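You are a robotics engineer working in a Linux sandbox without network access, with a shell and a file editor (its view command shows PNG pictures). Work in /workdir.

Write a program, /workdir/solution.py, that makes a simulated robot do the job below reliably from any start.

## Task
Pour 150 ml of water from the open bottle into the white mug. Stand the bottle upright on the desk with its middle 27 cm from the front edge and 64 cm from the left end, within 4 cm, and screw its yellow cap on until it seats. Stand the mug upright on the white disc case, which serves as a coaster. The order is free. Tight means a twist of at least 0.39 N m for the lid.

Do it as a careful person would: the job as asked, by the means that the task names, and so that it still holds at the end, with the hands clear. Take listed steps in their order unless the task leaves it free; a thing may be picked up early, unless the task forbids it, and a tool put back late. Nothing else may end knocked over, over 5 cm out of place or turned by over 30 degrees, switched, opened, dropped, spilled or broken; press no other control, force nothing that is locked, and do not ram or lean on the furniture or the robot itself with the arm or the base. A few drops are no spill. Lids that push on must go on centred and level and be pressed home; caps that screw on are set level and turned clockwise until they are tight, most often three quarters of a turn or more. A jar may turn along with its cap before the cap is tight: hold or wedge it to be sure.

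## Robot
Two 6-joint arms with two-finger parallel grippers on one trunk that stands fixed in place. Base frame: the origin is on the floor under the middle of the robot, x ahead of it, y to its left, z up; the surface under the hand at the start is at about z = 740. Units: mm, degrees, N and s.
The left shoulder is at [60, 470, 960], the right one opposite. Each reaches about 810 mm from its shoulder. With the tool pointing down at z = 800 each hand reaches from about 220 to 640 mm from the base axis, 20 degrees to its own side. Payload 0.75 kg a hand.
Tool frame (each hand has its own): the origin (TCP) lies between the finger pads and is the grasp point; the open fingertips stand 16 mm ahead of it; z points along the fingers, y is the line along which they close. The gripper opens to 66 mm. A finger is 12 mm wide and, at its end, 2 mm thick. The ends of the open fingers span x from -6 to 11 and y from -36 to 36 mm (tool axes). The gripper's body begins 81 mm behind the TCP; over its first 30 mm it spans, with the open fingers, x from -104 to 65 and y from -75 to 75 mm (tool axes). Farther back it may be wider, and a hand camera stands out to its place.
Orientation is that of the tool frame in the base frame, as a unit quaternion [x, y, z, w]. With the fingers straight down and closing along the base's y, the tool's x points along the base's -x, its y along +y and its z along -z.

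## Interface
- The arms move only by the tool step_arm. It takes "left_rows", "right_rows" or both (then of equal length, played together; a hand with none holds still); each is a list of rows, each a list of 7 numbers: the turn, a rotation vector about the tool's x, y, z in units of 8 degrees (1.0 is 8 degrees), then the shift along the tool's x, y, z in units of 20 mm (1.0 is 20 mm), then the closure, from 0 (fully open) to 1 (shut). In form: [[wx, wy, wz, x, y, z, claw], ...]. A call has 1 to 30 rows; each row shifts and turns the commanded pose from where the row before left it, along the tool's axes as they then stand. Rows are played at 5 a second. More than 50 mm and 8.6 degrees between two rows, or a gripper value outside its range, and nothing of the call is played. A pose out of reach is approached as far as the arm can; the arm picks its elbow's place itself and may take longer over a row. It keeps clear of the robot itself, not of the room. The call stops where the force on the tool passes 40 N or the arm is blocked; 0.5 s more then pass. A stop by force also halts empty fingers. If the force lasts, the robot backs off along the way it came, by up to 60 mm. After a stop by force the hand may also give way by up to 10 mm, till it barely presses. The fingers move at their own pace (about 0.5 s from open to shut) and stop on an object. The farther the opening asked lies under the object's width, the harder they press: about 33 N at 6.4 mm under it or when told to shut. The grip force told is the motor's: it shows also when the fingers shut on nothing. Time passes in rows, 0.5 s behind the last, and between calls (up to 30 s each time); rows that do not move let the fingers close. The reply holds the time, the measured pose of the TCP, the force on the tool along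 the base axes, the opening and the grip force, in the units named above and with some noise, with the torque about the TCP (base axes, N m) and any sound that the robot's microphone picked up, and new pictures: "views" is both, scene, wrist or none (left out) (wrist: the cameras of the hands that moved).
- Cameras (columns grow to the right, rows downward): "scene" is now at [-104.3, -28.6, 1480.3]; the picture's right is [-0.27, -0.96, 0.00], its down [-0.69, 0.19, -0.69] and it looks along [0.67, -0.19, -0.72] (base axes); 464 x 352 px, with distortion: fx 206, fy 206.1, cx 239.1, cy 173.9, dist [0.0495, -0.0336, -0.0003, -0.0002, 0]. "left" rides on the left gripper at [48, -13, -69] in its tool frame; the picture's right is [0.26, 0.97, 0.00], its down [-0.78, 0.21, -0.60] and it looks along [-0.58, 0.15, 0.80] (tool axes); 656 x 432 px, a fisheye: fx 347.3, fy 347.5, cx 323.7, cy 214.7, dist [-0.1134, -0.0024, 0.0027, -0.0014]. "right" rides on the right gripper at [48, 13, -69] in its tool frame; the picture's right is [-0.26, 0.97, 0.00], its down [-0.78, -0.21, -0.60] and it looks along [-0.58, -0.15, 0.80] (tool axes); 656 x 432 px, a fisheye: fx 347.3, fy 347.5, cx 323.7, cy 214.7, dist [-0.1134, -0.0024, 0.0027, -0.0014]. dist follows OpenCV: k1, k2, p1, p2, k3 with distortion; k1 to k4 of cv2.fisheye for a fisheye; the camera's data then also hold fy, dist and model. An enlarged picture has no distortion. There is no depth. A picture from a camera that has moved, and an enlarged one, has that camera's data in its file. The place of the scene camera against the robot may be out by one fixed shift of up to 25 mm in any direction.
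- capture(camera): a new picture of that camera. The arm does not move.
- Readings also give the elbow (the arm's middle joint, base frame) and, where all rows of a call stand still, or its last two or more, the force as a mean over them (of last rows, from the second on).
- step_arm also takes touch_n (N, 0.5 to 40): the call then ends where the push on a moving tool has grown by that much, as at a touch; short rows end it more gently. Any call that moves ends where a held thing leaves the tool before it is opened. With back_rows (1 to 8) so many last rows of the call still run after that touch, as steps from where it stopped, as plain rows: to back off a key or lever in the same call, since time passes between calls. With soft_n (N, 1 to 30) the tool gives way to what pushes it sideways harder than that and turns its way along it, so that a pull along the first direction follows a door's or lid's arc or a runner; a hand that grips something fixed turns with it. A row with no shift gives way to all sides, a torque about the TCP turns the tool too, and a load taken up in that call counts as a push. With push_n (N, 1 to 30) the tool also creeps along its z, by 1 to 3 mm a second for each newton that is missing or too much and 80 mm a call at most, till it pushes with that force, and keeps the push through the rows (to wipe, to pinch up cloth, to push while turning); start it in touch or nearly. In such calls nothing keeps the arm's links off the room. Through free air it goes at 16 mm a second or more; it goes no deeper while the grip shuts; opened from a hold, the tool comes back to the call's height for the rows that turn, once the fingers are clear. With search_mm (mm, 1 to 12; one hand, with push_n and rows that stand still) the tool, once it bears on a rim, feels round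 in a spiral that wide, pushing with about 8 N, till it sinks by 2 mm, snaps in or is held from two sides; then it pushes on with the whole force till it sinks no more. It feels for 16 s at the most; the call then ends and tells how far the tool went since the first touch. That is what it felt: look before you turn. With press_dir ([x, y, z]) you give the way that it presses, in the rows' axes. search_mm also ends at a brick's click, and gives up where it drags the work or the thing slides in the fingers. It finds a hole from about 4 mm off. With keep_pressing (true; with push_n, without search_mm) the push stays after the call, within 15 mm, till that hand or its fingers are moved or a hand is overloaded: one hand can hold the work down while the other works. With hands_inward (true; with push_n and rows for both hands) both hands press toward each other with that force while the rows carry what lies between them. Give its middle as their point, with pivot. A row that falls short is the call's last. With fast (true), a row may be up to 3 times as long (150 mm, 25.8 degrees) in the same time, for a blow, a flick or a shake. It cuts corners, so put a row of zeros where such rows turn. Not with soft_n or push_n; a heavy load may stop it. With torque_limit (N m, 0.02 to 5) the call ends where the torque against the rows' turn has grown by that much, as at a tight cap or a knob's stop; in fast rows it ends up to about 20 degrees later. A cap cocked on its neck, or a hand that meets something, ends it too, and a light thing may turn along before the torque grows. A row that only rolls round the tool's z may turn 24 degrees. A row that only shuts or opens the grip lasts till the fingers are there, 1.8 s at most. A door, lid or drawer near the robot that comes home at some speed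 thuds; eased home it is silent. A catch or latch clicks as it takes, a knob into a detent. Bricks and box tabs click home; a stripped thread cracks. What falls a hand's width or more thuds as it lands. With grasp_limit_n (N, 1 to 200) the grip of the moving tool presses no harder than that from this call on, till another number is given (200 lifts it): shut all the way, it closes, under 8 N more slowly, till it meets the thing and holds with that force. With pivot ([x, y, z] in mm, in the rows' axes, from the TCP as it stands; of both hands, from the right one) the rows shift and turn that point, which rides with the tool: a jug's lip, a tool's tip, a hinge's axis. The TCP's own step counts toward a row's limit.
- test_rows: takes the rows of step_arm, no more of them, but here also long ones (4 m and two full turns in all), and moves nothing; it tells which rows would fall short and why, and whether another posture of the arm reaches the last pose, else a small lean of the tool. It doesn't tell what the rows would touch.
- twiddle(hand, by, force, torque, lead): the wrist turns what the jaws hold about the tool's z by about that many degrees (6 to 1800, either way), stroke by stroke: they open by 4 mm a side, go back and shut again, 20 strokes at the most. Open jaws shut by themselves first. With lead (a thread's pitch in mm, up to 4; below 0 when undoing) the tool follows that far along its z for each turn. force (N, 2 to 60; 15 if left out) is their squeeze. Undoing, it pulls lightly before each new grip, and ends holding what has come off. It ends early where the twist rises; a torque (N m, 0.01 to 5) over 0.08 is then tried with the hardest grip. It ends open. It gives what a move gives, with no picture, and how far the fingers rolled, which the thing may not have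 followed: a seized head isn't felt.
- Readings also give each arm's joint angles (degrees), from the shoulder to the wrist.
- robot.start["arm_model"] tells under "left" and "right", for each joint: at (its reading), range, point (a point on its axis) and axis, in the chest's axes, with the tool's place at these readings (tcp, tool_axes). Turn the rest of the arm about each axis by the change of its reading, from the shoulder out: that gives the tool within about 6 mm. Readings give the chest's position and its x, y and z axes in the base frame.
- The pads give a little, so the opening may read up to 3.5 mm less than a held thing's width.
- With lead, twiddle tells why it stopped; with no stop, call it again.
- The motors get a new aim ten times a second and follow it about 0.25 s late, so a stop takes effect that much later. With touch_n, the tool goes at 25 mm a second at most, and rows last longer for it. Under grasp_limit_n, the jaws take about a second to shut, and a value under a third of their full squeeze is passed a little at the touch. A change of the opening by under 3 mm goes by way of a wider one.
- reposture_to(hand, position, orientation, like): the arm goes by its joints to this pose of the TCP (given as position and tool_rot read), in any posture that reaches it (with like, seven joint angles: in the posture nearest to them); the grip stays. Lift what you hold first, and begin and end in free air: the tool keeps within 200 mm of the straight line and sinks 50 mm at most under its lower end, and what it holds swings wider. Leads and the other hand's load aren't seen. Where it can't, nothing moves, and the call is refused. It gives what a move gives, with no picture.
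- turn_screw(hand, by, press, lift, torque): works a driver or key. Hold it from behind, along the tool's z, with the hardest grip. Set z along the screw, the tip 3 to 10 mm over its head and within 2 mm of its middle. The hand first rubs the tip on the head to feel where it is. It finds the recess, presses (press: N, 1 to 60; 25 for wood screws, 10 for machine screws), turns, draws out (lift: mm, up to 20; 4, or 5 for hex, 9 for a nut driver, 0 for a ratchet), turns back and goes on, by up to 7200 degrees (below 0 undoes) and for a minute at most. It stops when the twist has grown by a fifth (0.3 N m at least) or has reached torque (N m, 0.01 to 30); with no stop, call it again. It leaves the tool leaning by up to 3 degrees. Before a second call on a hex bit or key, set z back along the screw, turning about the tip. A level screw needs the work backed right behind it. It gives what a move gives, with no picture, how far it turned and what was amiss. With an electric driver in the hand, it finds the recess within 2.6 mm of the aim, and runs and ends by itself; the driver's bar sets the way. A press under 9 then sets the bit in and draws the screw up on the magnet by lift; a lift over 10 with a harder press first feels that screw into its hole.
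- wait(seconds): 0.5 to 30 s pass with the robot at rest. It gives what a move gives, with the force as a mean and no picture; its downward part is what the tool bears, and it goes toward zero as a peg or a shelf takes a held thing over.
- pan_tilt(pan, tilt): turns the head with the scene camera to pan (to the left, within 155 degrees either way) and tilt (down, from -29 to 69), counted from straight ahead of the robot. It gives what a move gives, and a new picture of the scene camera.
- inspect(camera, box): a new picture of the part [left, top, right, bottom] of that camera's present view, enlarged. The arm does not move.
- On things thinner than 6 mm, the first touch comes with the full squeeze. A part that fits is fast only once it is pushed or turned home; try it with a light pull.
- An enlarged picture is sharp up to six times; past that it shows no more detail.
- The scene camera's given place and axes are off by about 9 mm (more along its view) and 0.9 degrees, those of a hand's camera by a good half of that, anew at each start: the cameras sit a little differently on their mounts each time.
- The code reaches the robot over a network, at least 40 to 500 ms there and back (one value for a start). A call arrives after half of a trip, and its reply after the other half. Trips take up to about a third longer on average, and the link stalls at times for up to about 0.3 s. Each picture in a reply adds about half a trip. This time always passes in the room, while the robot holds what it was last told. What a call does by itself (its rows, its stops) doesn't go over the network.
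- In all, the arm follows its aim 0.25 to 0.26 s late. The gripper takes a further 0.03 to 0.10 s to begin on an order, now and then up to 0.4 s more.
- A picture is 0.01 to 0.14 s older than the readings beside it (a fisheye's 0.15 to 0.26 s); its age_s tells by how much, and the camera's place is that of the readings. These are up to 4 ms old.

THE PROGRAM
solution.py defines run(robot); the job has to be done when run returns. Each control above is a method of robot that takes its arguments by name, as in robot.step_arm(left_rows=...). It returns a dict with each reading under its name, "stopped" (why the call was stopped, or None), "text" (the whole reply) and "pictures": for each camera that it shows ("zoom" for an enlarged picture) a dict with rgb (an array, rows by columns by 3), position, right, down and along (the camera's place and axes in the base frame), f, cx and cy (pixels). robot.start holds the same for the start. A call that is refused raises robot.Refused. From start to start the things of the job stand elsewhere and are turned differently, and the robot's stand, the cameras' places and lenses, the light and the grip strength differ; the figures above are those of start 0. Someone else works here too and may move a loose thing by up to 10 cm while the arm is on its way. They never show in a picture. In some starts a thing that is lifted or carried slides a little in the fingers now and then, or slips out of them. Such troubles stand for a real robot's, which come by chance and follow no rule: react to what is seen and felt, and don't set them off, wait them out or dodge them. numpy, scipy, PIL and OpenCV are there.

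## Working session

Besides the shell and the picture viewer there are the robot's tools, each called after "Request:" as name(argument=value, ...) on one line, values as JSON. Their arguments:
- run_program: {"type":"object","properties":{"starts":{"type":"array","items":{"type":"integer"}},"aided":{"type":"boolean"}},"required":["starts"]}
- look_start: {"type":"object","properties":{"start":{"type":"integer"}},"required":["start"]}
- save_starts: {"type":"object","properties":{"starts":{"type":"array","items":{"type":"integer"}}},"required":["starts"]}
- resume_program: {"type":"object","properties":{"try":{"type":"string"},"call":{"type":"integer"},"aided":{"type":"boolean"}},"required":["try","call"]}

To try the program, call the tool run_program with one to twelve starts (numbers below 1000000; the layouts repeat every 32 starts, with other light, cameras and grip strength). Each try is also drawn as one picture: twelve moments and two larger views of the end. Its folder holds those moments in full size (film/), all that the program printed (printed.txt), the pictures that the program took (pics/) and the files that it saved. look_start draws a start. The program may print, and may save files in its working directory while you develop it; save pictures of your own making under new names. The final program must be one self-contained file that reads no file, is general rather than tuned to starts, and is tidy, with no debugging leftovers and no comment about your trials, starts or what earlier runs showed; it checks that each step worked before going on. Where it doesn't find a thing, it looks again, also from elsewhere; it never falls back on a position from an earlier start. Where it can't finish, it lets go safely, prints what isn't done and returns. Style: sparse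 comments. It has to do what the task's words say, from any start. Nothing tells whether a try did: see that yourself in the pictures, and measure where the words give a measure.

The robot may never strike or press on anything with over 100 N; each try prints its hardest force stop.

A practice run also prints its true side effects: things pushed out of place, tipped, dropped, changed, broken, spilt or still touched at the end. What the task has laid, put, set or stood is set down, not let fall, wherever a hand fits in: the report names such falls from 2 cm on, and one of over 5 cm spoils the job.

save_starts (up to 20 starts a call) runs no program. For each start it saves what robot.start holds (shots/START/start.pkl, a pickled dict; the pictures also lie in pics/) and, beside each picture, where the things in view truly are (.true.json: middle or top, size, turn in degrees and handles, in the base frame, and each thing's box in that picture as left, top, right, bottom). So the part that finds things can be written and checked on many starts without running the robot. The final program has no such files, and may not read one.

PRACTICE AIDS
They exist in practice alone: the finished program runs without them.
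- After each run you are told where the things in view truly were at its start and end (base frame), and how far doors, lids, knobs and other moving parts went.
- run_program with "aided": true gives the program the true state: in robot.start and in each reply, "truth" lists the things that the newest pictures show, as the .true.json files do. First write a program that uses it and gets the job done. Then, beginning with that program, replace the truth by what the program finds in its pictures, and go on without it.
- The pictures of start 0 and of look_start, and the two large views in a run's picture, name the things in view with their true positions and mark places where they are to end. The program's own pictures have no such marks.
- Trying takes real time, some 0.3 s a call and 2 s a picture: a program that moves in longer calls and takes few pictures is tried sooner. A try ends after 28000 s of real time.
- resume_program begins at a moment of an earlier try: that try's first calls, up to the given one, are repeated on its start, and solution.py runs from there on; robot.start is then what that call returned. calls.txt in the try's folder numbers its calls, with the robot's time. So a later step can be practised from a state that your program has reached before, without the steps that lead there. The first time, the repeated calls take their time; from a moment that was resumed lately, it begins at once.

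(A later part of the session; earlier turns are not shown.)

```bash
cd /workdir && ls && wc -l lib0.py vis.py per.py dbg.py arm.py job.py && cat mk.sh && cat lib0.py dbg.py arm.py
```

```text
__pycache__
arm.py
dbg.py
dev.py
e.py
ed.py
job.py
lg.py
lib0.py
mk.sh
mont.py
old
p1.py
p2.py
p3.py
p4.py
p5.py
p6.py
p7.py
p8.py
per.py
pics
runs
shots
solution.py
start0
summ.py
t13.py
t14.py
t15.py
t16.py
t17.py
t18.py
t19.py
t20.py
t21.py
t22.py
t23.py
t24.py
t25.py
t26.py
t27.py
t28.py
t29.py
t30.py
t31.py
t32.py
t33.py
t34.py
t7.py
vis.py
x1.py
  106 lib0.py
  241 vis.py
  102 per.py
   48 dbg.py
  260 arm.py
  585 job.py
 1342 total
cat lib0.py vis.py per.py dbg.py arm.py $@ > solution.py; python3 -m py_compile solution.py; date
from collections import namedtuple
from itertools import product

import cv2
import numpy as np
from scipy.spatial.transform import Rotation as Rot

UP = np.array([0.0, 0.0, 1.0])


class Missed(Exception):
    pass


class Jolted(Missed):
    pass


def check(ok, trouble):
    if not ok:
        raise Missed(trouble)


def unit(v):
    v = np.asarray(v, float)
    return v / np.linalg.norm(v, axis=-1, keepdims=True)


def turn(axis, deg):
    return Rot.from_rotvec(unit(axis) * np.radians(deg)).as_matrix()


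def spun(w):
    return Rot.from_rotvec(w, degrees=True).as_matrix()


def rotvec(R):
    return Rot.from_matrix(R).as_rotvec(degrees=True)


def upright(up):
    return spun(np.degrees(np.cross(UP, up)))


def bearing(v):
    return np.degrees(np.arctan2(v[1], v[0]))


def apart(a, b):
    return np.linalg.norm((np.asarray(a) - b)[..., :2], axis=-1)


def on_level(eye, through, z):
    return eye + (through - eye) * (z - eye[2]) / (through[2] - eye[2])


def attitude(heading, lean, roll=0.0):
    down = np.diag([-1.0, 1.0, -1.0])
    return turn(UP, heading) @ turn([0, 1, 0], -lean) @ down @ turn(UP, roll)


class View:
    def __init__(self, pic):
        self.rgb = pic.get("rgb")
        self.p = np.array(pic["position"], float)
        self.R = Rot.from_matrix(np.array([pic["right"], pic["down"], pic["along"]], float).T).as_matrix()
        self.K = np.array([[pic["f"], 0, pic["cx"]], [0, pic.get("fy", pic["f"]), pic["cy"]], [0, 0, 1.0]])
        self.model = pic.get("model")
        self.dist = np.array(pic.get("dist", np.zeros(5)), float)
        self.cache = {}

    def blurred(self, sigma):
        sigma = round(sigma, 1)
        if sigma not in self.cache:
            if 0 not in self.cache:
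                self.cache[0] = channels(self.rgb)
            self.cache[sigma] = cv2.GaussianBlur(self.cache[0], (0, 0), sigma)
        return self.cache[sigma]

    def shows(self, uv):
        return (uv > 2).all(-1) & (uv < np.array(self.rgb.shape[1::-1]) - 3).all(-1)

    def scale(self, p):
        return np.sqrt(abs(np.linalg.det(self.pixel(p + self.across(p)) - self.pixel(p))))

    def across(self, p):
        z = unit(p - self.p)
        x = unit(np.cross(self.R[:, 1], z))
        return np.array([x, np.cross(z, x)])

    def pixel(self, P):
        P = np.asarray(P, float)
        c = (P.reshape(-1, 3) - self.p) @ self.R
        d = self.dist
        if self.model == "fisheye":
            r = np.maximum(np.hypot(c[:, 0], c[:, 1]), 1e-9)
            t = np.arctan2(r, c[:, 2])
            t2 = np.minimum(t * t, 2.2)
            xy = c[:, :2] * (t * (1 + t2 * (d[0] + t2 * (d[1] + t2 * (d[2] + t2 * d[3])))) / r)[:, None]
        else:
            xy = c[:, :2] / np.maximum(c[:, 2:], 1e-6)
            r2 = np.minimum((xy ** 2).sum(1, keepdims=True), 2.5)
            xy = xy * (1 + r2 * (d[0] + r2 * d[1]))
        return (xy * np.diag(self.K)[:2] + self.K[:2, 2]).reshape(P.shape[:-1] + (2,))




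import json, pickle
np.set_printoptions(precision=1, suppress=True, linewidth=250)
_n = [0]
def log(*a):
    with open('log.txt', 'a') as f:
        print(*[round(x, 2) if isinstance(x, float) else x for x in a], file=f)
def keep(view, arm=None):
    _n[0] += 1
    view.n = _n[0]
    with open('v%03d.pkl' % _n[0], 'wb') as f:
        pickle.dump(dict(png=cv2.imencode('.png', view.rgb)[1], p=view.p, R=view.R, K=view.K, model=view.model, dist=view.dist, side=arm and arm.side, tool=arm and (arm.pose.p, arm.pose.R, arm.width)), f)
    log('  view', _n[0], arm and arm.side)
def true(r):
    return {t['name']: np.array(t['centre']) for t in r['truth'] if 'centre' in t}
import os
class Tape:
    def __init__(s, robot, src=None, upto=0):
        s.robot, s.src, s.upto, s.n = robot, src and '/workdir/runs/' + src, upto, 0
        s.Refused = robot.Refused if robot else KeyError
        os.makedirs('tape', exist_ok=True)
        s.start = s.io('start', lambda: robot.start)
    def io(s, name, f):
        code = lambda r, g: {**r, 'pictures': {k: {**p, 'rgb': g(p['rgb'])} for k, p in (r.get('pictures') or {}).items()}}
        if s.src and s.n <= s.upto:
            was, r = pickle.load(open(f'{s.src}/tape/{s.n:03d}.pkl', 'rb'))
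            assert was == name, (s.n, was, name)
            out = code(r, lambda b: cv2.imdecode(b, 1))
        else:
            out = f(); r = code(out, lambda a: cv2.imencode('.png', a)[1])
        pickle.dump((name, r), open(f'tape/{s.n:03d}.pkl', 'wb'))
        Tape.n = s.n; s.n += 1
        return out
    def __getattr__(s, name):
        return lambda **k: s.io(name, lambda: getattr(s.robot, name)(**k))
def tru(r, *names):
    for t in r.get('truth', []):
        if any(n in t['name'] for n in names): log('   TRUE', *t.values())
def said(r):
    skip=('time_s','left_','right_','chest','head pan','left joints allow','right joints allow')
    return ' | '.join(l for l in r['text'].split('\n') if l.strip() and not l.startswith(skip))
def log_move(a):
    r=a.reply
    log(a.side, '#%d'%getattr(Tape,'n',0), 't', r['time_s'], 'goal', a.goal.p, 'err', a.pose.p - a.goal.p, rotvec(a.pose.R @ a.goal.R.T), 'F', np.array(r[a.side+'_ft_force']).round(), 'q', np.array(r[a.side+'_joint angles'])[[0,1,3,4,5,6]].round(), 'w', a.width, said(r))
def log_true(robot,*names):
    if 'truth' in robot.start: tru(robot.capture(camera='scene'),*names)
TAPE=()


def enlarge(robot, camera, view, points, margin):
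    points = np.asarray(points, float).reshape(-1, 3)
    uv = view.pixel((points[:, None] + margin * np.vstack([np.eye(3), -np.eye(3)])).reshape(-1, 3))
    size = np.array(view.rgb.shape[1::-1], float)
    half = np.clip(np.ptp(uv, axis=0), size / 6, size) / 2
    mid = np.clip((uv.min(0) + uv.max(0)) / 2, half, size - half)
    return View(robot.inspect(camera=camera, box=[float(x) for x in (*(mid - half), *(mid + half))])["pictures"]["zoom"])


class Head:
    def __init__(self, robot):
        self.robot = robot
        self.view = None

    def face(self, pan=0, tilt=48):
        self.view = View(self.robot.pan_tilt(pan=pan, tilt=tilt)["pictures"]["scene"])

    def look(self, points, margin):
        view = enlarge(self.robot, "scene", self.view, points, margin)
        keep(view)
        return view


DESK_Z, SAFE_Z, EASY_REACH = 740.0, 1055.0, 585.0
STAND_FRONT, STAND_TOP = 170.0, 835.0
# balls (x, y, z, radius) that enclose the open hand, in tool axes
HAND = np.array([[2, 35, 8, 8], [2, -35, 8, 8], [0, 45, -30, 18], [0, -45, -30, 18], [0, 55, -75, 25], [0, -55, -75, 25],
                 [0, 55, -105, 25], [0, -55, -105, 25], [45, 0, -85, 25], [-80, 0, -100, 28], [-40, 0, -110, 35],
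                 [0, 0, -120, 50], [0, 0, -160, 45], [0, 0, -200, 50]], float)


class Arm:
    def __init__(self, robot, side):
        self.robot, self.side = robot, side
        self.outward = 1 if side == "left" else -1
        model = robot.start["arm_model"][side]
        joints = np.array([model["point"][i] for i in (1, 3, 5)] + [model["tcp"]]) + robot.start["chest position"]
        self.shoulder, self.links = joints[0], np.linalg.norm(np.diff(joints, axis=0), axis=1)
        self.take(robot.start)
        self.aim = self.goal = self.pose
        self.claw, self.opening = 0.0, 66
        self.lens = robot.start["pictures"][side]
        view = View(self.lens)
        self.told = self.mount = self.pose.inverse() * Pose(view.p, view.R)
        self.bias = np.zeros(3)
        self.parked = None
        self.way_back = None

    def take(self, reply):
        s = self.side
        self.reply = reply
        self.pose = Pose(reply[s + "_position"], Rot.from_quat(reply[s + "_tool_rot"]).as_matrix())
        self.roll = reply[s + "_joint angles"][-1]
        self.width = reply[s + "_width"]
        self.twist = -np.array(reply[s + "_ft_torque"]) @ self.pose.up
        self.push = reply[s + "_ft_force"][2]
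        return reply

    @property
    def eye(self):
        return self.pose * self.mount

    def radial(self, p):
        return bearing(p - self.shoulder)

    def wrist(self, pose):
        return pose.p - self.links[2] * pose.up - self.shoulder

    def drawn_in(self, pose):
        wrist = self.wrist(pose)
        excess = np.hypot(*wrist[:2]) - np.sqrt(EASY_REACH ** 2 - wrist[2] ** 2)
        return pose.moved(-max(excess, 0) * along(bearing(wrist)))

    def posture(self, pose):
        """Balls round the hand and forearm, and the degrees left before the arm is stretched, folded or singular."""
        wrist = self.wrist(pose)
        fold = np.degrees(np.arccos(min(np.linalg.norm(wrist) / self.links[:2].sum(), 1)))
        slope = np.degrees(np.arctan2(np.hypot(*wrist[:2]), wrist[2]))
        forearm = np.sin(np.radians(slope + fold)) * along(bearing(wrist)) + np.cos(np.radians(slope + fold)) * UP
        bend = np.degrees(np.arccos(np.clip(forearm @ pose.up, -1, 1)))
        balls = np.r_[np.c_[pose(HAND[:, :3]), HAND[:, 3]],
                      [[*(self.shoulder + wrist - back * forearm), 42] for back in (50, 100, 150, 200)]]
        return balls, min((fold - 12) / 2, 66 - fold, 78 - slope + fold, (bend - 12) / 2, 120 - bend)

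    def room(self, poses, posts=()):
        """The least margin along these poses, in mm or fifths of a degree; below zero they won't do."""
        balls, ease = map(np.array, zip(*map(self.posture, poses)))
        gaps = [np.maximum(balls[..., 0] - STAND_FRONT, balls[..., 2] - STAND_TOP)]
        gaps += [np.maximum(apart(balls[..., :3], post[:3]) - post[3], balls[..., 2] - post[2]) for post in posts]
        return min((np.array(gaps) - balls[..., 3]).min() - 8, 5 * ease.min(), 20)

    def play(self, poses, rest=0, **options):
        rows, last = [], self.aim
        for pose in poses:
            rows.append([*(rotvec(last.R.T @ pose.R) / 8), *(last.local(pose.p) / 20), self.claw])
            last = pose
        rows = np.array(rows + [[0] * 6 + [self.claw]] * rest).tolist()
        for i in range(0, len(rows), 30):
            reply = self.take(self.robot.step_arm(**{self.side + "_rows": rows[i:i + 30]}, **options))
            stopped = reply["stopped"] or next((key for key in reply if "out of reach" in key), None)
            log_move(self)
            if stopped:
                self.aim = self.goal = self.pose
                raise (Jolted if "force" in stopped else Missed)(f"the {self.side} arm stopped: {stopped}")
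        self.aim = last

    def through(self, poses, speed=35, spin=7, rest=0, within=None):
        """Moves by the poses, keeping the lead that the command needs over the soft joints."""
        shift, twist = self.aim.p - self.goal.p, self.aim.R @ self.goal.R.T
        steps = [self.aim]
        for pose in poses:
            a, b = steps[-1], Pose(pose.p + shift, twist @ pose.R)
            rows = max(1, np.linalg.norm(b.p - a.p) / speed, np.linalg.norm(rotvec(b.R @ a.R.T)) / spin)
            steps += a.toward(b, int(np.ceil(rows)))
        self.parked, self.goal = None, poses[-1]
        self.play(steps[1:], max(rest, 2 if within else 0))
        if self.way_back:
            self.way_back = self.way_back + poses
        if within:
            self.trim(within)

    def go(self, pose, **options):
        downward = pose.p[2] < self.goal.p[2] - 3
        try:
            self.through([pose], **options)
        except Jolted:
            # Far out, the joints' friction alone can read as a force that stops the arm.
            if downward:
                raise
            log('JOLT')
            self.through([pose], **options)

    def trim(self, within):
        for _ in range(6):
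            d, w = self.goal.p - self.pose.p, rotvec(self.goal.R @ self.pose.R.T)
            if np.linalg.norm(d * [1, 1, 0.5]) < within and np.linalg.norm(w) < 0.5 + 0.4 * within:
                break
            aim = Pose(self.aim.p + np.clip(d * [0.8, 0.8, 0.6], -8, 8), spun(np.clip(0.6 * w, -2, 2)) @ self.aim.R)
            if np.linalg.norm(aim.p - self.goal.p - 15 * UP) > 45:
                break
            self.play([aim], 2)

    def roll_by(self, angle, pivot=(0, 0, 0), **options):
        centre, back = self.goal * Pose(pivot), Pose(pivot).inverse()
        self.through([centre * Pose([0, 0, 0], turn(UP, angle * t / 3)) * back for t in (1, 2, 3)], **options)

    def park(self, sideways=False):
        if self.parked is not sideways:
            if sideways:
                heading = -8 * self.outward
                pose = Pose(self.shoulder + 460 * along(heading) + 100 * UP, attitude(heading, 90))
            else:
                pose = Pose(self.shoulder + 340 * along(0) + 140 * UP, attitude(0, 0))
            self.take(self.robot.reposture_to(hand=self.side, position=pose.p.tolist(), like=[0, 20, 0, 100, 0, 0, 0],
                                              orientation=Rot.from_matrix(pose.R).as_quat().tolist()))
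            self.aim = self.goal = pose
            self.parked = sideways
            log_move(self)

    def open(self, opening=None):
        self.opening = opening or self.opening
        self.claw, self.way_back = 1 - self.opening / 66, None
        self.play([], 4)

    def close(self, widths, gently=False):
        self.claw, self.widths = 1.0, widths
        if gently:
            self.play([], 6, grasp_limit_n=8)
        self.play([], 5, grasp_limit_n=200)
        check(self.holds(), f"the {self.side} hand's grip missed")

    def holds(self):
        return self.claw == 1 and self.widths[0] < self.width < self.widths[1]

    def lift(self, height):
        self.way_back = [self.goal.moved(height * UP)]
        self.go(self.goal.moved(height * UP), speed=6, within=4)
        self.check_load()

    def check_load(self):
        check(self.holds(), f"the {self.side} hand lost what it held")

    def press(self, force, rows, **options):
        self.play([], rows, push_n=force, press_dir=(self.aim.R.T @ -UP).tolist(), **options)
        self.aim = self.goal = self.pose

    def sink(self, seat):
        """Lowers the tool in small steps that steer it sideways, until it bears lightly or is down at the seat."""
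        self.goal, deepest = seat, self.aim.p[2] - (self.pose.p[2] - seat.p[2]) - 22
        for _ in range(20):
            d, w = seat.p - self.pose.p, rotvec(seat.R @ self.pose.R.T)
            if d[2] > -1.2 or self.aim.p[2] < deepest or self.push > 20:
                break
            down = 2.5 * (apart(d, 0) < 1.2 or d[2] > -SEAT - 1)
            self.play([Pose(self.aim.p + np.clip(0.6 * d, -1.5, 1.5) * [1, 1, 0] - down * UP, spun(0.4 * w) @ self.aim.R)], 2)
        self.play([self.aim.moved(-3 * UP)], 2)

    def set_down(self):
        self.press(4, 22)
        self.way_back = None

    def leave(self):
        """Puts back what is still carried, lets go and withdraws upward."""
        if self.parked is not None:
            return
        if self.way_back is not None and self.holds():
            while self.way_back:
                rest = self.way_back[:-1]
                self.go(self.way_back[-1], speed=10, spin=4, within=8)
                self.way_back = rest
            self.set_down()
        self.open()
        sideways = bool(self.goal.up[2] > -0.4)
        height = max(SAFE_Z - self.goal.p[2], 0)
        way = [self.goal.moved(min(h, height) * UP) for h in (40, 80, height)]
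        if sideways:
            way[-1].R = attitude(bearing(self.goal.up), 90)
        way = [self.drawn_in(pose) for pose in way]
        self.through(way[:2], speed=5)
        self.go(way[2], speed=15)
        self.park(sideways)

    def look(self, points, margin):
        view = View(self.lens)
        view.p, view.R = self.eye.p, self.eye.R
        view = enlarge(self.robot, self.side, view, points, margin)
        self.pose = Pose(view.p, view.R) * self.told.inverse()
        view.p, view.R = self.eye.p, self.eye.R
        keep(view, self)
        return view

    def see(self, kind, guess, span=0, tilt=6):
        ends = guess([kind.low * UP, kind.high * UP])
        view, g = self.look(ends, kind.radius + span), kind.grain
        shifts = sight_grid(view, ends.mean(0), span, g, 0.7 * span, 3 * g)
        found = likely(view, kind.shapes[0], guess, shifts, g, 1 + span // 5, 7 * g)
        for shape in kind.shapes:
            found = [fit([view], shape, f, (30, 30, 30, tilt, tilt, 0), g * np.array([2.5, 2, 1.5, 1, 0.6, 0.4])) for f in found]
        log('   cands', span, np.array([f.score for f in found]) * 100)
        guess = max(found, key=lambda f: f.score)
        log('   see', kind.name, guess.p, guess.up[:2] * 57.3, guess.score, 'in tool', self.pose.local(guess(kind.high * UP)))
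        check(guess.score > (0.8 if span > 30 else 0.6) * kind.least, f"the {self.side} hand's camera lost sight of the {kind.name}")
        return guess

    def calibrate(self):
        """Finds the camera's true mount from the fingertips, seen against the bare desk."""
        for x, y, heading in ((280, 400, 80), (290, 350, 100), (300, 300, 60)):
            low = Pose([x, y * self.outward, DESK_Z + 100], attitude(-heading * self.outward, 0))
            self.through([Pose([*low.p[:2], SAFE_Z], low.R), low], speed=45, spin=8, rest=5)
            view, shape = self.look(self.pose([[0, 42, 10], [0, -42, 10]]), 14), finger_shape(self.width)
            found = best(view, shape, self.pose, grid((16, 1.2), (16, 1.2), (16, 2)) @ view.R.T, 1.2)
            found = fit([view], shape, found, (9, 9, 9, 0.5, 0.5, 0.5), (2, 1.5, 1, 0.6, 0.4))
            log('calib', self.side, found.score, (found.inverse() * Pose(view.p, view.R)).p - self.told.p)
            self.go(Pose([*low.p[:2], SAFE_Z], low.R), speed=45)
            if found.score > 0.7:
                self.mount = found.inverse() * Pose(view.p, view.R)
                break
        self.park()
```

```bash
cd /workdir && sed -n 1,420p job.py
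```

```text
FROM_FRONT, FROM_LEFT = 270.0, 640.0
ML_PER_MM = np.pi * (MUG_R - MUG_WALL) ** 2 / 1e3
LEVEL = MUG_FLOOR + 150 / ML_PER_MM
REST_TILT, FIRST_TILT, RISE = 62.0, 82.0, 9.0  # degrees, and mm of level for each further degree
TIGHT, SEAT = 0.39, 7.0
GRIP_Z, CARRY, SWING = 100.0, 25.0, 5.0
BOTTLE_WIDTH, WALL_WIDTH, CAP_WIDTH = (48, 65), (1.5, 14), (22, 35)


def stood(kind, found, eye, z):
    """Slides what was found along the line of sight until it stands at the height z."""
    half = (kind.low + kind.high) / 2 * found.up
    return Pose(on_level(eye, found.p + half, z + half[2]) - half, found.R, found.score)


def side_hold(bottle, heading, back=0.0, z=GRIP_Z, lean=80):
    plumb = upright(bottle.up)
    R = plumb @ attitude(heading, lean)
    return Pose(bottle.p + plumb @ (z * UP - back * along(heading)) - 2.5 * R[:, 0], R)


def side_way(bottle, heading):
    high = SAFE_Z - DESK_Z
    return [side_hold(bottle, heading, *stage)
            for stage in ((100, high, 90), (95, 120), (60, 170), (0, 170), (0, GRIP_Z), (0, high, 90))]


def rim_hold(mug, heading, side, lean, depth=20):
    plumb = upright(mug.up)
    run = depth * np.tan(np.radians(lean + 15))
    sag = 35 - np.sqrt(35 ** 2 - (min(run, 55) / 2 + 4) ** 2)
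    tip = (MUG_H - depth) * UP + side * (37 - sag / 2) * along(heading + 90) + (min(run, 55) / 2 - 10) * along(heading)
    R = plumb @ attitude(heading, lean)
    return Pose(mug.p + plumb @ tip - R @ [7.5, 0, 16], R)


def top_hold(top, up, heading, above=0.0):
    return Pose(top + (6 + above) * up, upright(up) @ attitude(heading, 0))


def route(start, end, centre, gap=145):
    """Points from start to end that bend round the near side of the centre."""
    ends = [(max(apart(p, centre), gap), bearing(p - centre) % 360) for p in (start, end)]
    bow = [centre + r * along(a) for r, a in np.linspace(*ends, 8)]
    return [np.array([*p[:2], start[2]]) for p in bow + [end]]


Pinch = namedtuple("Pinch", "arm room cost first last side lean poses")


class Hold:
    """How the bottle sits in a hand."""

    def __init__(self, arm, bottle, heading):
        self.arm, self.heading = arm, heading
        self.plumb = turn(UP, -heading) @ upright(bottle.up) @ turn(UP, heading)
        self.inside = arm.pose.inverse() * Pose(bottle.p, turn(UP, heading) @ self.plumb)
        self.waist = self.inside(GRIP_Z * UP)

    def tool(self, waist, heading, tilt=0.0):
        R = turn(UP, heading) @ turn([1, 0, 0], tilt) @ self.plumb
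        return Pose(waist + self.arm.bias - GRIP_Z * R[:, 2], R) * self.inside.inverse()

    def bottle(self):
        return (self.arm.pose * self.inside).moved(-self.arm.bias)

    def renew(self):
        """Looks how the bottle sits now. It hangs low over the desk, so after a mishap it can go down right here."""
        self.arm.way_back = []
        self.arm.check_load()
        self.inside = self.arm.pose.inverse() * self.arm.see(BOTTLE, self.arm.pose * self.inside)
        slid = np.linalg.norm(self.inside(GRIP_Z * UP) - self.waist)
        log('slid', slid, self.arm.width)
        check(slid < 10, "the bottle has slid in the fingers")


class Job:
    def __init__(self, robot):
        self.robot, self.head = robot, Head(robot)
        self.arms = self.left, self.right = Arm(robot, "left"), Arm(robot, "right")
        self.desk, self.goal = DESK_Z, None
        self.at = {}
        self.level, self.capped, self.tight = 0.0, False, False

    # Places are kept as the scene camera sees them; arm.bias carries them over to an arm.

    def settle(self, kind, found, eye):
        raised = stood(kind, found, eye, self.desk + CASE[2])
        if kind is MUG and COASTER in self.at and apart(raised.p, self.at[COASTER].p) < CASE[0] / 2:
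            return raised
        return stood(kind, found, eye, self.desk)

    def spot(self, kind, guess, span=0):
        view = self.head.look(guess([kind.low * UP, kind.high * UP]), kind.radius + span + 15)
        if span:
            guess = best(view, kind.shapes[-1], guess, grid((span, 1.5), (span, 1.5), (0, 1)), 1.5)
        found = fit([view], kind.shapes[-1], guess, (30, 30, 30, 0.5, 0.5, 3 * (kind is COASTER)))
        log('   spot', kind.name, found.p, found.score)
        if kind is MUG:
            yaws = np.arange(0, 360, 4)
            found.R = turn(UP, yaws[handle_scores(view, Pose(found.p), yaws).argmax()])
        self.seen_z = found.p[2]
        return self.settle(kind, found, view.p)

    def overview(self, eye, span):
        middle = np.array([470, -50, self.desk])
        return eye.look(middle + grid((span - 40, span - 40), (span, span), (0, 1)), 20), middle

    def scan(self, kind, view, middle, span):
        found = Pose(middle)
        for guess in guesses(view, kind, middle, span):
            found = max(found, self.spot(kind, guess), key=lambda f: f.score)
            if found.score > kind.sure:
                break
        return found

    def find(self, *kinds, needed=True):
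        missing = list(kinds)
        for pan, span in ((0, 260), (-25, 320), (25, 320))[:3 if needed else 1]:
            if pan:
                self.head.face(pan)
            view, middle = self.overview(self.head, span)
            for kind in list(missing):
                found = self.scan(kind, view, middle, span)
                if found.score > kind.least:
                    self.at[kind] = found
                    missing.remove(kind)
            if pan:
                self.head.face()
            if not missing:
                return True
        if needed:
            for kind in missing:
                self.find_by_hand(kind)
        return needed

    def find_by_hand(self, kind):
        for arm in self.arms:
            arm.park()
            arm.go(Pose([300, 190 * arm.outward - 50, SAFE_Z + 40], attitude(-35 * arm.outward, 0)), rest=5)
            view, middle = self.overview(arm, 260)
            fits = [fit([view], kind.shapes[-1], guess, (30, 30, 30, 5, 5, 3 * (kind is COASTER)))
                    for guess in guesses(view, kind, middle + arm.bias, 260)]
            found = max(fits, key=lambda f: f.score)
            arm.park()
            if found.score > kind.least:
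                self.at[kind] = Pose([*(found.p - arm.bias)[:2], self.desk], found.R)
                return
        raise Missed(f"the {kind.name} is nowhere to be seen")

    def recheck(self, *kinds):
        """Stops the step if one of these has been moved; an arm may hide it, so it has to show elsewhere."""
        for kind in kinds:
            found = self.spot(kind, self.at[kind])
            if found.score < kind.sure:
                view, middle = self.overview(self.head, 260)
                found = self.scan(kind, view, self.at[kind].p, 130)
            if found.score > kind.sure and apart(found.p, self.at[kind].p) > 12:
                self.at[kind] = found
                raise Missed(f"the {kind.name} has been moved")

    def posts(self, arm, *kinds):
        return [np.r_[self.at[kind]([x, 0, top]) + arm.bias, r] for kind in kinds for x, top, r in kind.posts]

    def measure_desk(self):
        self.head.face()
        self.find(BOTTLE, MUG)
        heights = []
        for kind in (BOTTLE, MUG):
            self.spot(kind, self.at[kind])
            heights.append(self.seen_z)
        self.desk = np.clip(np.mean(heights), DESK_Z - 35, DESK_Z + 35)
        for arm in self.arms:
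            arm.bias = (DESK_Z - self.desk) * UP
        self.find(BOTTLE, MUG, CAP)
        end, end_gap = self.desk_edge([430, 520], along(-90), 130, ((0, 48), (20, 48)))
        front, front_gap = self.desk_edge([130, -1050], along(0), 220, ((-45, 40), (-55, 42)))
        self.goal = self.at[CAP].p + (FROM_FRONT - front_gap) * front + (FROM_LEFT - end_gap) * end
        log('desk', self.desk, 'goal', self.goal, 'from cap', self.goal - self.at[CAP].p)

    def desk_edge(self, near, inward, half, glances):
        """The edge's inward direction and its distance from the cap, both taken in one pose of the head."""
        middle, run = np.array([*near, self.desk]), half * np.cross(UP, inward)
        for glance in glances:
            self.head.face(*glance)
            cap = self.spot(CAP, self.at[CAP], 40)
            view = self.head.look([middle + a * run + b * inward for a, b in product((1, -1), (130, -130))], 10)
            edge = find_edge(view, middle, inward, half)
            self.head.face()
            if edge.score > 0.5 and cap.score > CAP.least:
                return inward, edge.local(cap.p) @ inward
        raise Missed("an edge of the desk isn't seen")

    def side_heading(self, arm, place, stages=slice(None), margin=0):
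        bottle, posts = Pose(place + arm.bias), self.posts(arm, MUG)
        room, heading = max((arm.room(side_way(bottle, arm.radial(bottle.p) + a)[stages], posts) - abs(a) / 20,
                             arm.radial(bottle.p) + a) for a in range(-50, 51, 10))
        return heading if room > margin else None

    def take_bottle(self, arm):
        heading = self.side_heading(arm, self.at[BOTTLE].p)
        check(heading is not None, f"the {arm.side} hand has no way to the bottle")
        bottle = Pose(self.at[BOTTLE].p + arm.bias)
        high, low = side_way(bottle, heading)[:2]
        arm.park(sideways=True)
        arm.open(66)
        arm.go(high)
        self.recheck(BOTTLE, MUG)
        arm.go(low, speed=25, rest=5)
        bottle = arm.see(BOTTLE, bottle, 55)
        arm.go(side_hold(bottle, heading, 60, 115), speed=10, within=4)
        bottle = arm.see(BOTTLE, bottle, 6)
        # The label fills the open jaws, so they go round the taper and slide down from there.
        arm.through([side_hold(bottle, heading, 60, 170), side_hold(bottle, heading, 0, 170)], speed=8, within=3)
        arm.go(side_hold(bottle, heading, 0, 138), speed=4, within=2)
        bottle = arm.see(BOTTLE, bottle)
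        arm.go(side_hold(bottle, heading), speed=4, within=2)
        arm.close(BOTTLE_WIDTH, gently=True)
        held = arm.see(BOTTLE, bottle)
        found = self.spot(BOTTLE, self.at[BOTTLE], 30)
        arm.bias = held.p - (found if found.score > BOTTLE.least else self.at[BOTTLE]).p
        log('bias', arm.side, arm.bias); log_true(self.robot, 'bottle')
        return Hold(arm, Pose(held.p, bottle.R), heading)

    def carry(self, hold, place, heading):
        arm = hold.arm
        if arm.way_back is None:
            arm.lift(CARRY)
            hold.renew()
        start = np.array([*hold.bottle().p[:2], self.desk + GRIP_Z + CARRY])
        points = route(start, place, self.at[MUG].p)
        headings = np.linspace(hold.heading, heading, len(points))
        arm.through([hold.tool(p, h) for p, h in zip(points, headings)], speed=12, spin=4, rest=3)
        hold.heading = heading
        hold.renew()
        log_true(self.robot, 'bottle')

    def put_bottle(self, hold, place):
        heading = self.side_heading(hold.arm, place, slice(4, 5))
        check(heading is not None, f"the {hold.arm.side} hand can't put the bottle down there")
        self.carry(hold, place, heading)
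        hold.arm.go(hold.tool(place + (GRIP_Z + 15) * UP, hold.heading), speed=5, within=5)
        hold.arm.set_down()
        hold.arm.leave()
        log_true(self.robot, 'bottle')

    def free_place(self, near, gaps, suits):
        places = self.goal + grid((220, 10), (220, 10), (0, 1))
        places = places[(places[:, 0] < self.goal[0] + 45) & (places[:, 1] > self.goal[1] - 25)]
        for place in places[np.argsort(apart(places, near))]:
            if (all(apart(place, self.at[kind].p) > gap for kind, gap in gaps.items() if kind in self.at)
                    and self.side_heading(self.right, place, margin=8) is not None and suits(place)):
                log('place', place, place - self.goal)
                return place
        raise Missed("there is no free place for the bottle")

    def pinches(self):
        """The ways to carry the mug to the case by its wall, leaving the bottle aside; the easiest first."""
        ways = []
        for arm, lean, side in product(self.arms, (15, 22, 30, 37, 44, 50, 55), (1, -1)):
            mug, seat = Pose(self.at[MUG].p + arm.bias), Pose(self.at[COASTER](CASE[2] * UP) + arm.bias)
            for a, b in product(range(-60, 61, 10), (-15, 0, 15)):
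                first, last = arm.radial(mug.p) + a, arm.radial(seat.p) + b
                view = Pose(mug.p - 90 * along(first) + 200 * UP, attitude(first, 0.6 * lean - 8))
                high = arm.drawn_in(Pose([*view.p[:2], SAFE_Z], view.R))
                pick, put = rim_hold(mug, first, side, lean), rim_hold(seat, last, side, lean)
                room = arm.room([view, pick, put, put.moved(60 * UP)])
                if room > 0:
                    room = min(room, arm.room([pick], self.posts(arm, MUG)[1:]))
                    ways.append(Pinch(arm, room, lean / 10 + (abs(a) + abs(b)) / 25, first, last, side, lean,
                                      [high, *high.toward(view, 2), *view.toward(pick, 4), *pick.toward(put, 4)]))
        return sorted(ways, key=lambda way: way.cost - way.room)

    def pinch_room(self, way, bottle):
        if apart(np.linspace(self.at[MUG].p, self.at[COASTER].p, 12), bottle).min() < 130:
            return -1
        posts = [np.r_[bottle + way.arm.bias + top * UP, r] for _, top, r in BOTTLE.posts]
        return min(way.room, way.arm.room(way.poses, posts))

    def plan_pinch(self, suits=lambda way: True):
        ways = [way._replace(room=self.pinch_room(way, self.at[BOTTLE].p)) for way in filter(suits, self.pinches())]
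        way = min((way for way in ways if way.room > 2), key=lambda way: way.cost - way.room, default=None)
        log('pinch', way and (way.arm.side, *np.round(way[1:7])))
        return way

    def mug_seated(self):
        return COASTER in self.at and apart(self.at[MUG].p, self.at[COASTER].p) < 24

    def clear_way(self):
        self.find(CAP, needed=False)
        ways = self.pinches()[:40] if COASTER in self.at else None
        place = self.free_place(self.goal, {MUG: 175, COASTER: 175, CAP: 85},
                                lambda p: ways is None or any(self.pinch_room(way, p) > 0.7 * way.room for way in ways))
        self.put_bottle(self.take_bottle(self.right), place)
        self.find(COASTER, BOTTLE, MUG)

    def seat_mug(self):
        if not self.mug_seated():
            self.find(COASTER, needed=False)
        self.find(BOTTLE, MUG)
        if self.mug_seated():
            return
        way = COASTER in self.at and self.plan_pinch()
        if not way:
            self.clear_way()
            way = self.plan_pinch()
            check(way, "neither hand has a way to the mug")
        arm, first, (high, _, view) = way.arm, way.first, way.poses[:3]
        arm.park()
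        arm.open(44)
        arm.go(high)
        self.recheck(BOTTLE, MUG)
        arm.go(view, speed=25, rest=5)
        mug = arm.see(MUG, Pose(self.at[MUG].p + arm.bias), 55)
        self.recheck(MUG, COASTER)
        arm.bias = mug.p - self.at[MUG].p
        way = self.plan_pinch(lambda other: other.arm is arm and abs(other.first - first) < 15)
        check(way, f"the {arm.side} hand has no way to the mug")
        arm.go(rim_hold(mug, way.first, way.side, way.lean).moved(50 * UP), speed=15, spin=5, within=3)
        mug = arm.see(MUG, mug, 10)
        arm.go(rim_hold(mug, way.first, way.side, way.lean), speed=6, within=3)
        arm.close(WALL_WIDTH)
        log_true(self.robot, 'mug')
        pick, spin = arm.goal, turn(UP, way.last - way.first)
        seat = mug.p + self.at[COASTER](CASE[2] * UP) - self.at[MUG].p - SWING * along(way.last)
        put = Pose(seat + spin @ (pick.p - mug.p), spin @ pick.R)
        arm.lift(put.p[2] - pick.p[2] + 32)
        log_true(self.robot, 'mug')
        arm.go(put.moved(28 * UP), speed=10, spin=3, within=4)
        arm.check_load()
        log_true(self.robot, 'mug')
        arm.set_down()
        arm.leave()
        log_true(self.robot, 'mug', 'disc case')
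        self.find(MUG)
        self.recheck(COASTER)
        check(self.mug_seated(), "the mug isn't on the middle of the case")

    def workable(self, place, margin):
        """Whether the left hand can hold the bottle there while the right one works on its top."""
        above = top_hold(place + self.right.bias + CROWN * UP, UP, self.right.radial(place), 45)
        return self.right.room([above]) > margin and self.side_heading(self.left, place, margin=margin) is not None

    def station(self):
        return self.free_place(self.goal + [-70, 70, 0], {MUG: 160, CAP: 160}, lambda place: self.workable(place, 10))

    def watch_pour(self, hold):
        """How far the bottle's ring and tilt are from what the arm reads, and the level in the mug, if it shows."""
        hold.arm.check_load()
        guess, mug = hold.bottle(), self.at[MUG]
        view = self.head.look([guess(LABEL_LOW * UP), guess(MOUTH * UP), mug(MUG_H * UP)], 45)
        bottle = best(view, bottle_shape, guess, grid((36, 1.5), (36, 1.5), (0, 1)), 1.5)
        bottle = fit([view], bottle_shape, bottle, (10, 10, 10, 4, 4, 0), (6, 4, 3, 2, 1.2, 0.8))
        ring = on_level(view.p, bottle(RING_LOW * UP), guess(RING_LOW * UP)[2])
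        rim = fit([view], mug_shape, mug, (10, 10, 10, 0.5, 0.5, 0))
        level, score = waterline(view, rim)
        log('watch', bottle.score, 'ring off', ring - guess(RING_LOW * UP), 'tilt', float(np.degrees(np.arccos(guess.up[2]))), float(np.degrees(np.arccos(bottle.up[2]))), 'rim', rim.score, rim.p - mug.p, 'level', level, score); log_true(self.robot, 'bottle')
        check(rim.score > 0.3 and apart(rim(MUG_H * UP), mug(MUG_H * UP)) < 15, "the mug has been moved")
        check(bottle.score > 0.15, "the bottle isn't seen over the mug")
        skew = np.degrees(np.arccos(bottle.up[2])) - REST_TILT
        return ring - guess(RING_LOW * UP), skew, level if score > 0.5 else None

    def pour(self):
        if self.level > LEVEL - 4:
            return
        self.find(BOTTLE, MUG, CAP)
        station, arm, mug = self.station(), self.right, self.at[MUG].p
        # From the mug's right the arm has the shortest reach, and the hand leaves the view into the mug free.
        heading, drift = bearing(mug - self.head.view.p) + 18, np.zeros(3)

        def waist(tilt, back):
            reach = np.interp(tilt, [REST_TILT, 70], [128, 119])
            return mug - drift + reach * along(heading - 90) - back * along(heading)

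        def poised(tilt, back=0):
            return hold.tool(waist(tilt, back) + (MUG_H + 38) * UP, heading, -tilt)

        hold = self.take_bottle(arm)
        self.carry(hold, waist(0, 100), heading)
        self.recheck(MUG)
        arm.way_back = [arm.goal]
        arm.through([poised(tilt, 100) for tilt in (0, 25, 45, REST_TILT)], speed=8, spin=3, within=6)
        arm.go(poised(REST_TILT), speed=8, within=5)
        # The level shows only while nothing flows, so the water goes in by doses, each at a steeper tilt.
        tilt, way_back = None, arm.way_back
        for _ in range(16):
            arm.way_back = way_back
            seen, skew, level = self.watch_pour(hold)
            self.level = level or self.level
            if self.level > LEVEL - 2 or level is None and tilt and tilt + skew > FIRST_TILT + 6.5:
                break
            if apart(seen, drift) > 4:
                drift = seen
                arm.go(poised(REST_TILT), speed=4, within=5)
                continue
            tilt = FIRST_TILT - skew if tilt is None else tilt + ((LEVEL - 1.8 - level) / RISE if level else 1.0)
            arm.through([poised(70), poised(77)], spin=2)
            arm.go(poised(tilt), spin=0.5, rest=15)
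            log('dose', tilt, float(np.degrees(np.arccos(hold.bottle().up[2])))); log_true(self.robot, 'bottle')
            arm.go(poised(70), spin=3, rest=4)
            arm.go(poised(REST_TILT), spin=3, rest=4)
        arm.go(poised(REST_TILT, 100), speed=8, within=6)
        arm.through([poised(tilt, 100) for tilt in (45, 25, 0)], speed=8, spin=3)
        hold.renew()
        self.put_bottle(hold, station)
        self.gauge()
        check(self.level > LEVEL - 4, "there is too little water in the mug")

    def gauge(self):
        view = self.head.look([self.at[MUG](MUG_H * UP)], 55)
        level, score = waterline(view, fit([view], mug_shape, self.at[MUG], (10, 10, 10, 0.5, 0.5, 0)))
        log('gauge', level, score)
        if score > 0.5:
            self.level = level

    def take_top(self, kind, thing, heights, span):
        """Closes the right hand on the cap from above."""
        arm, heading = self.right, bearing(-self.right.goal.R[:, 0])
```

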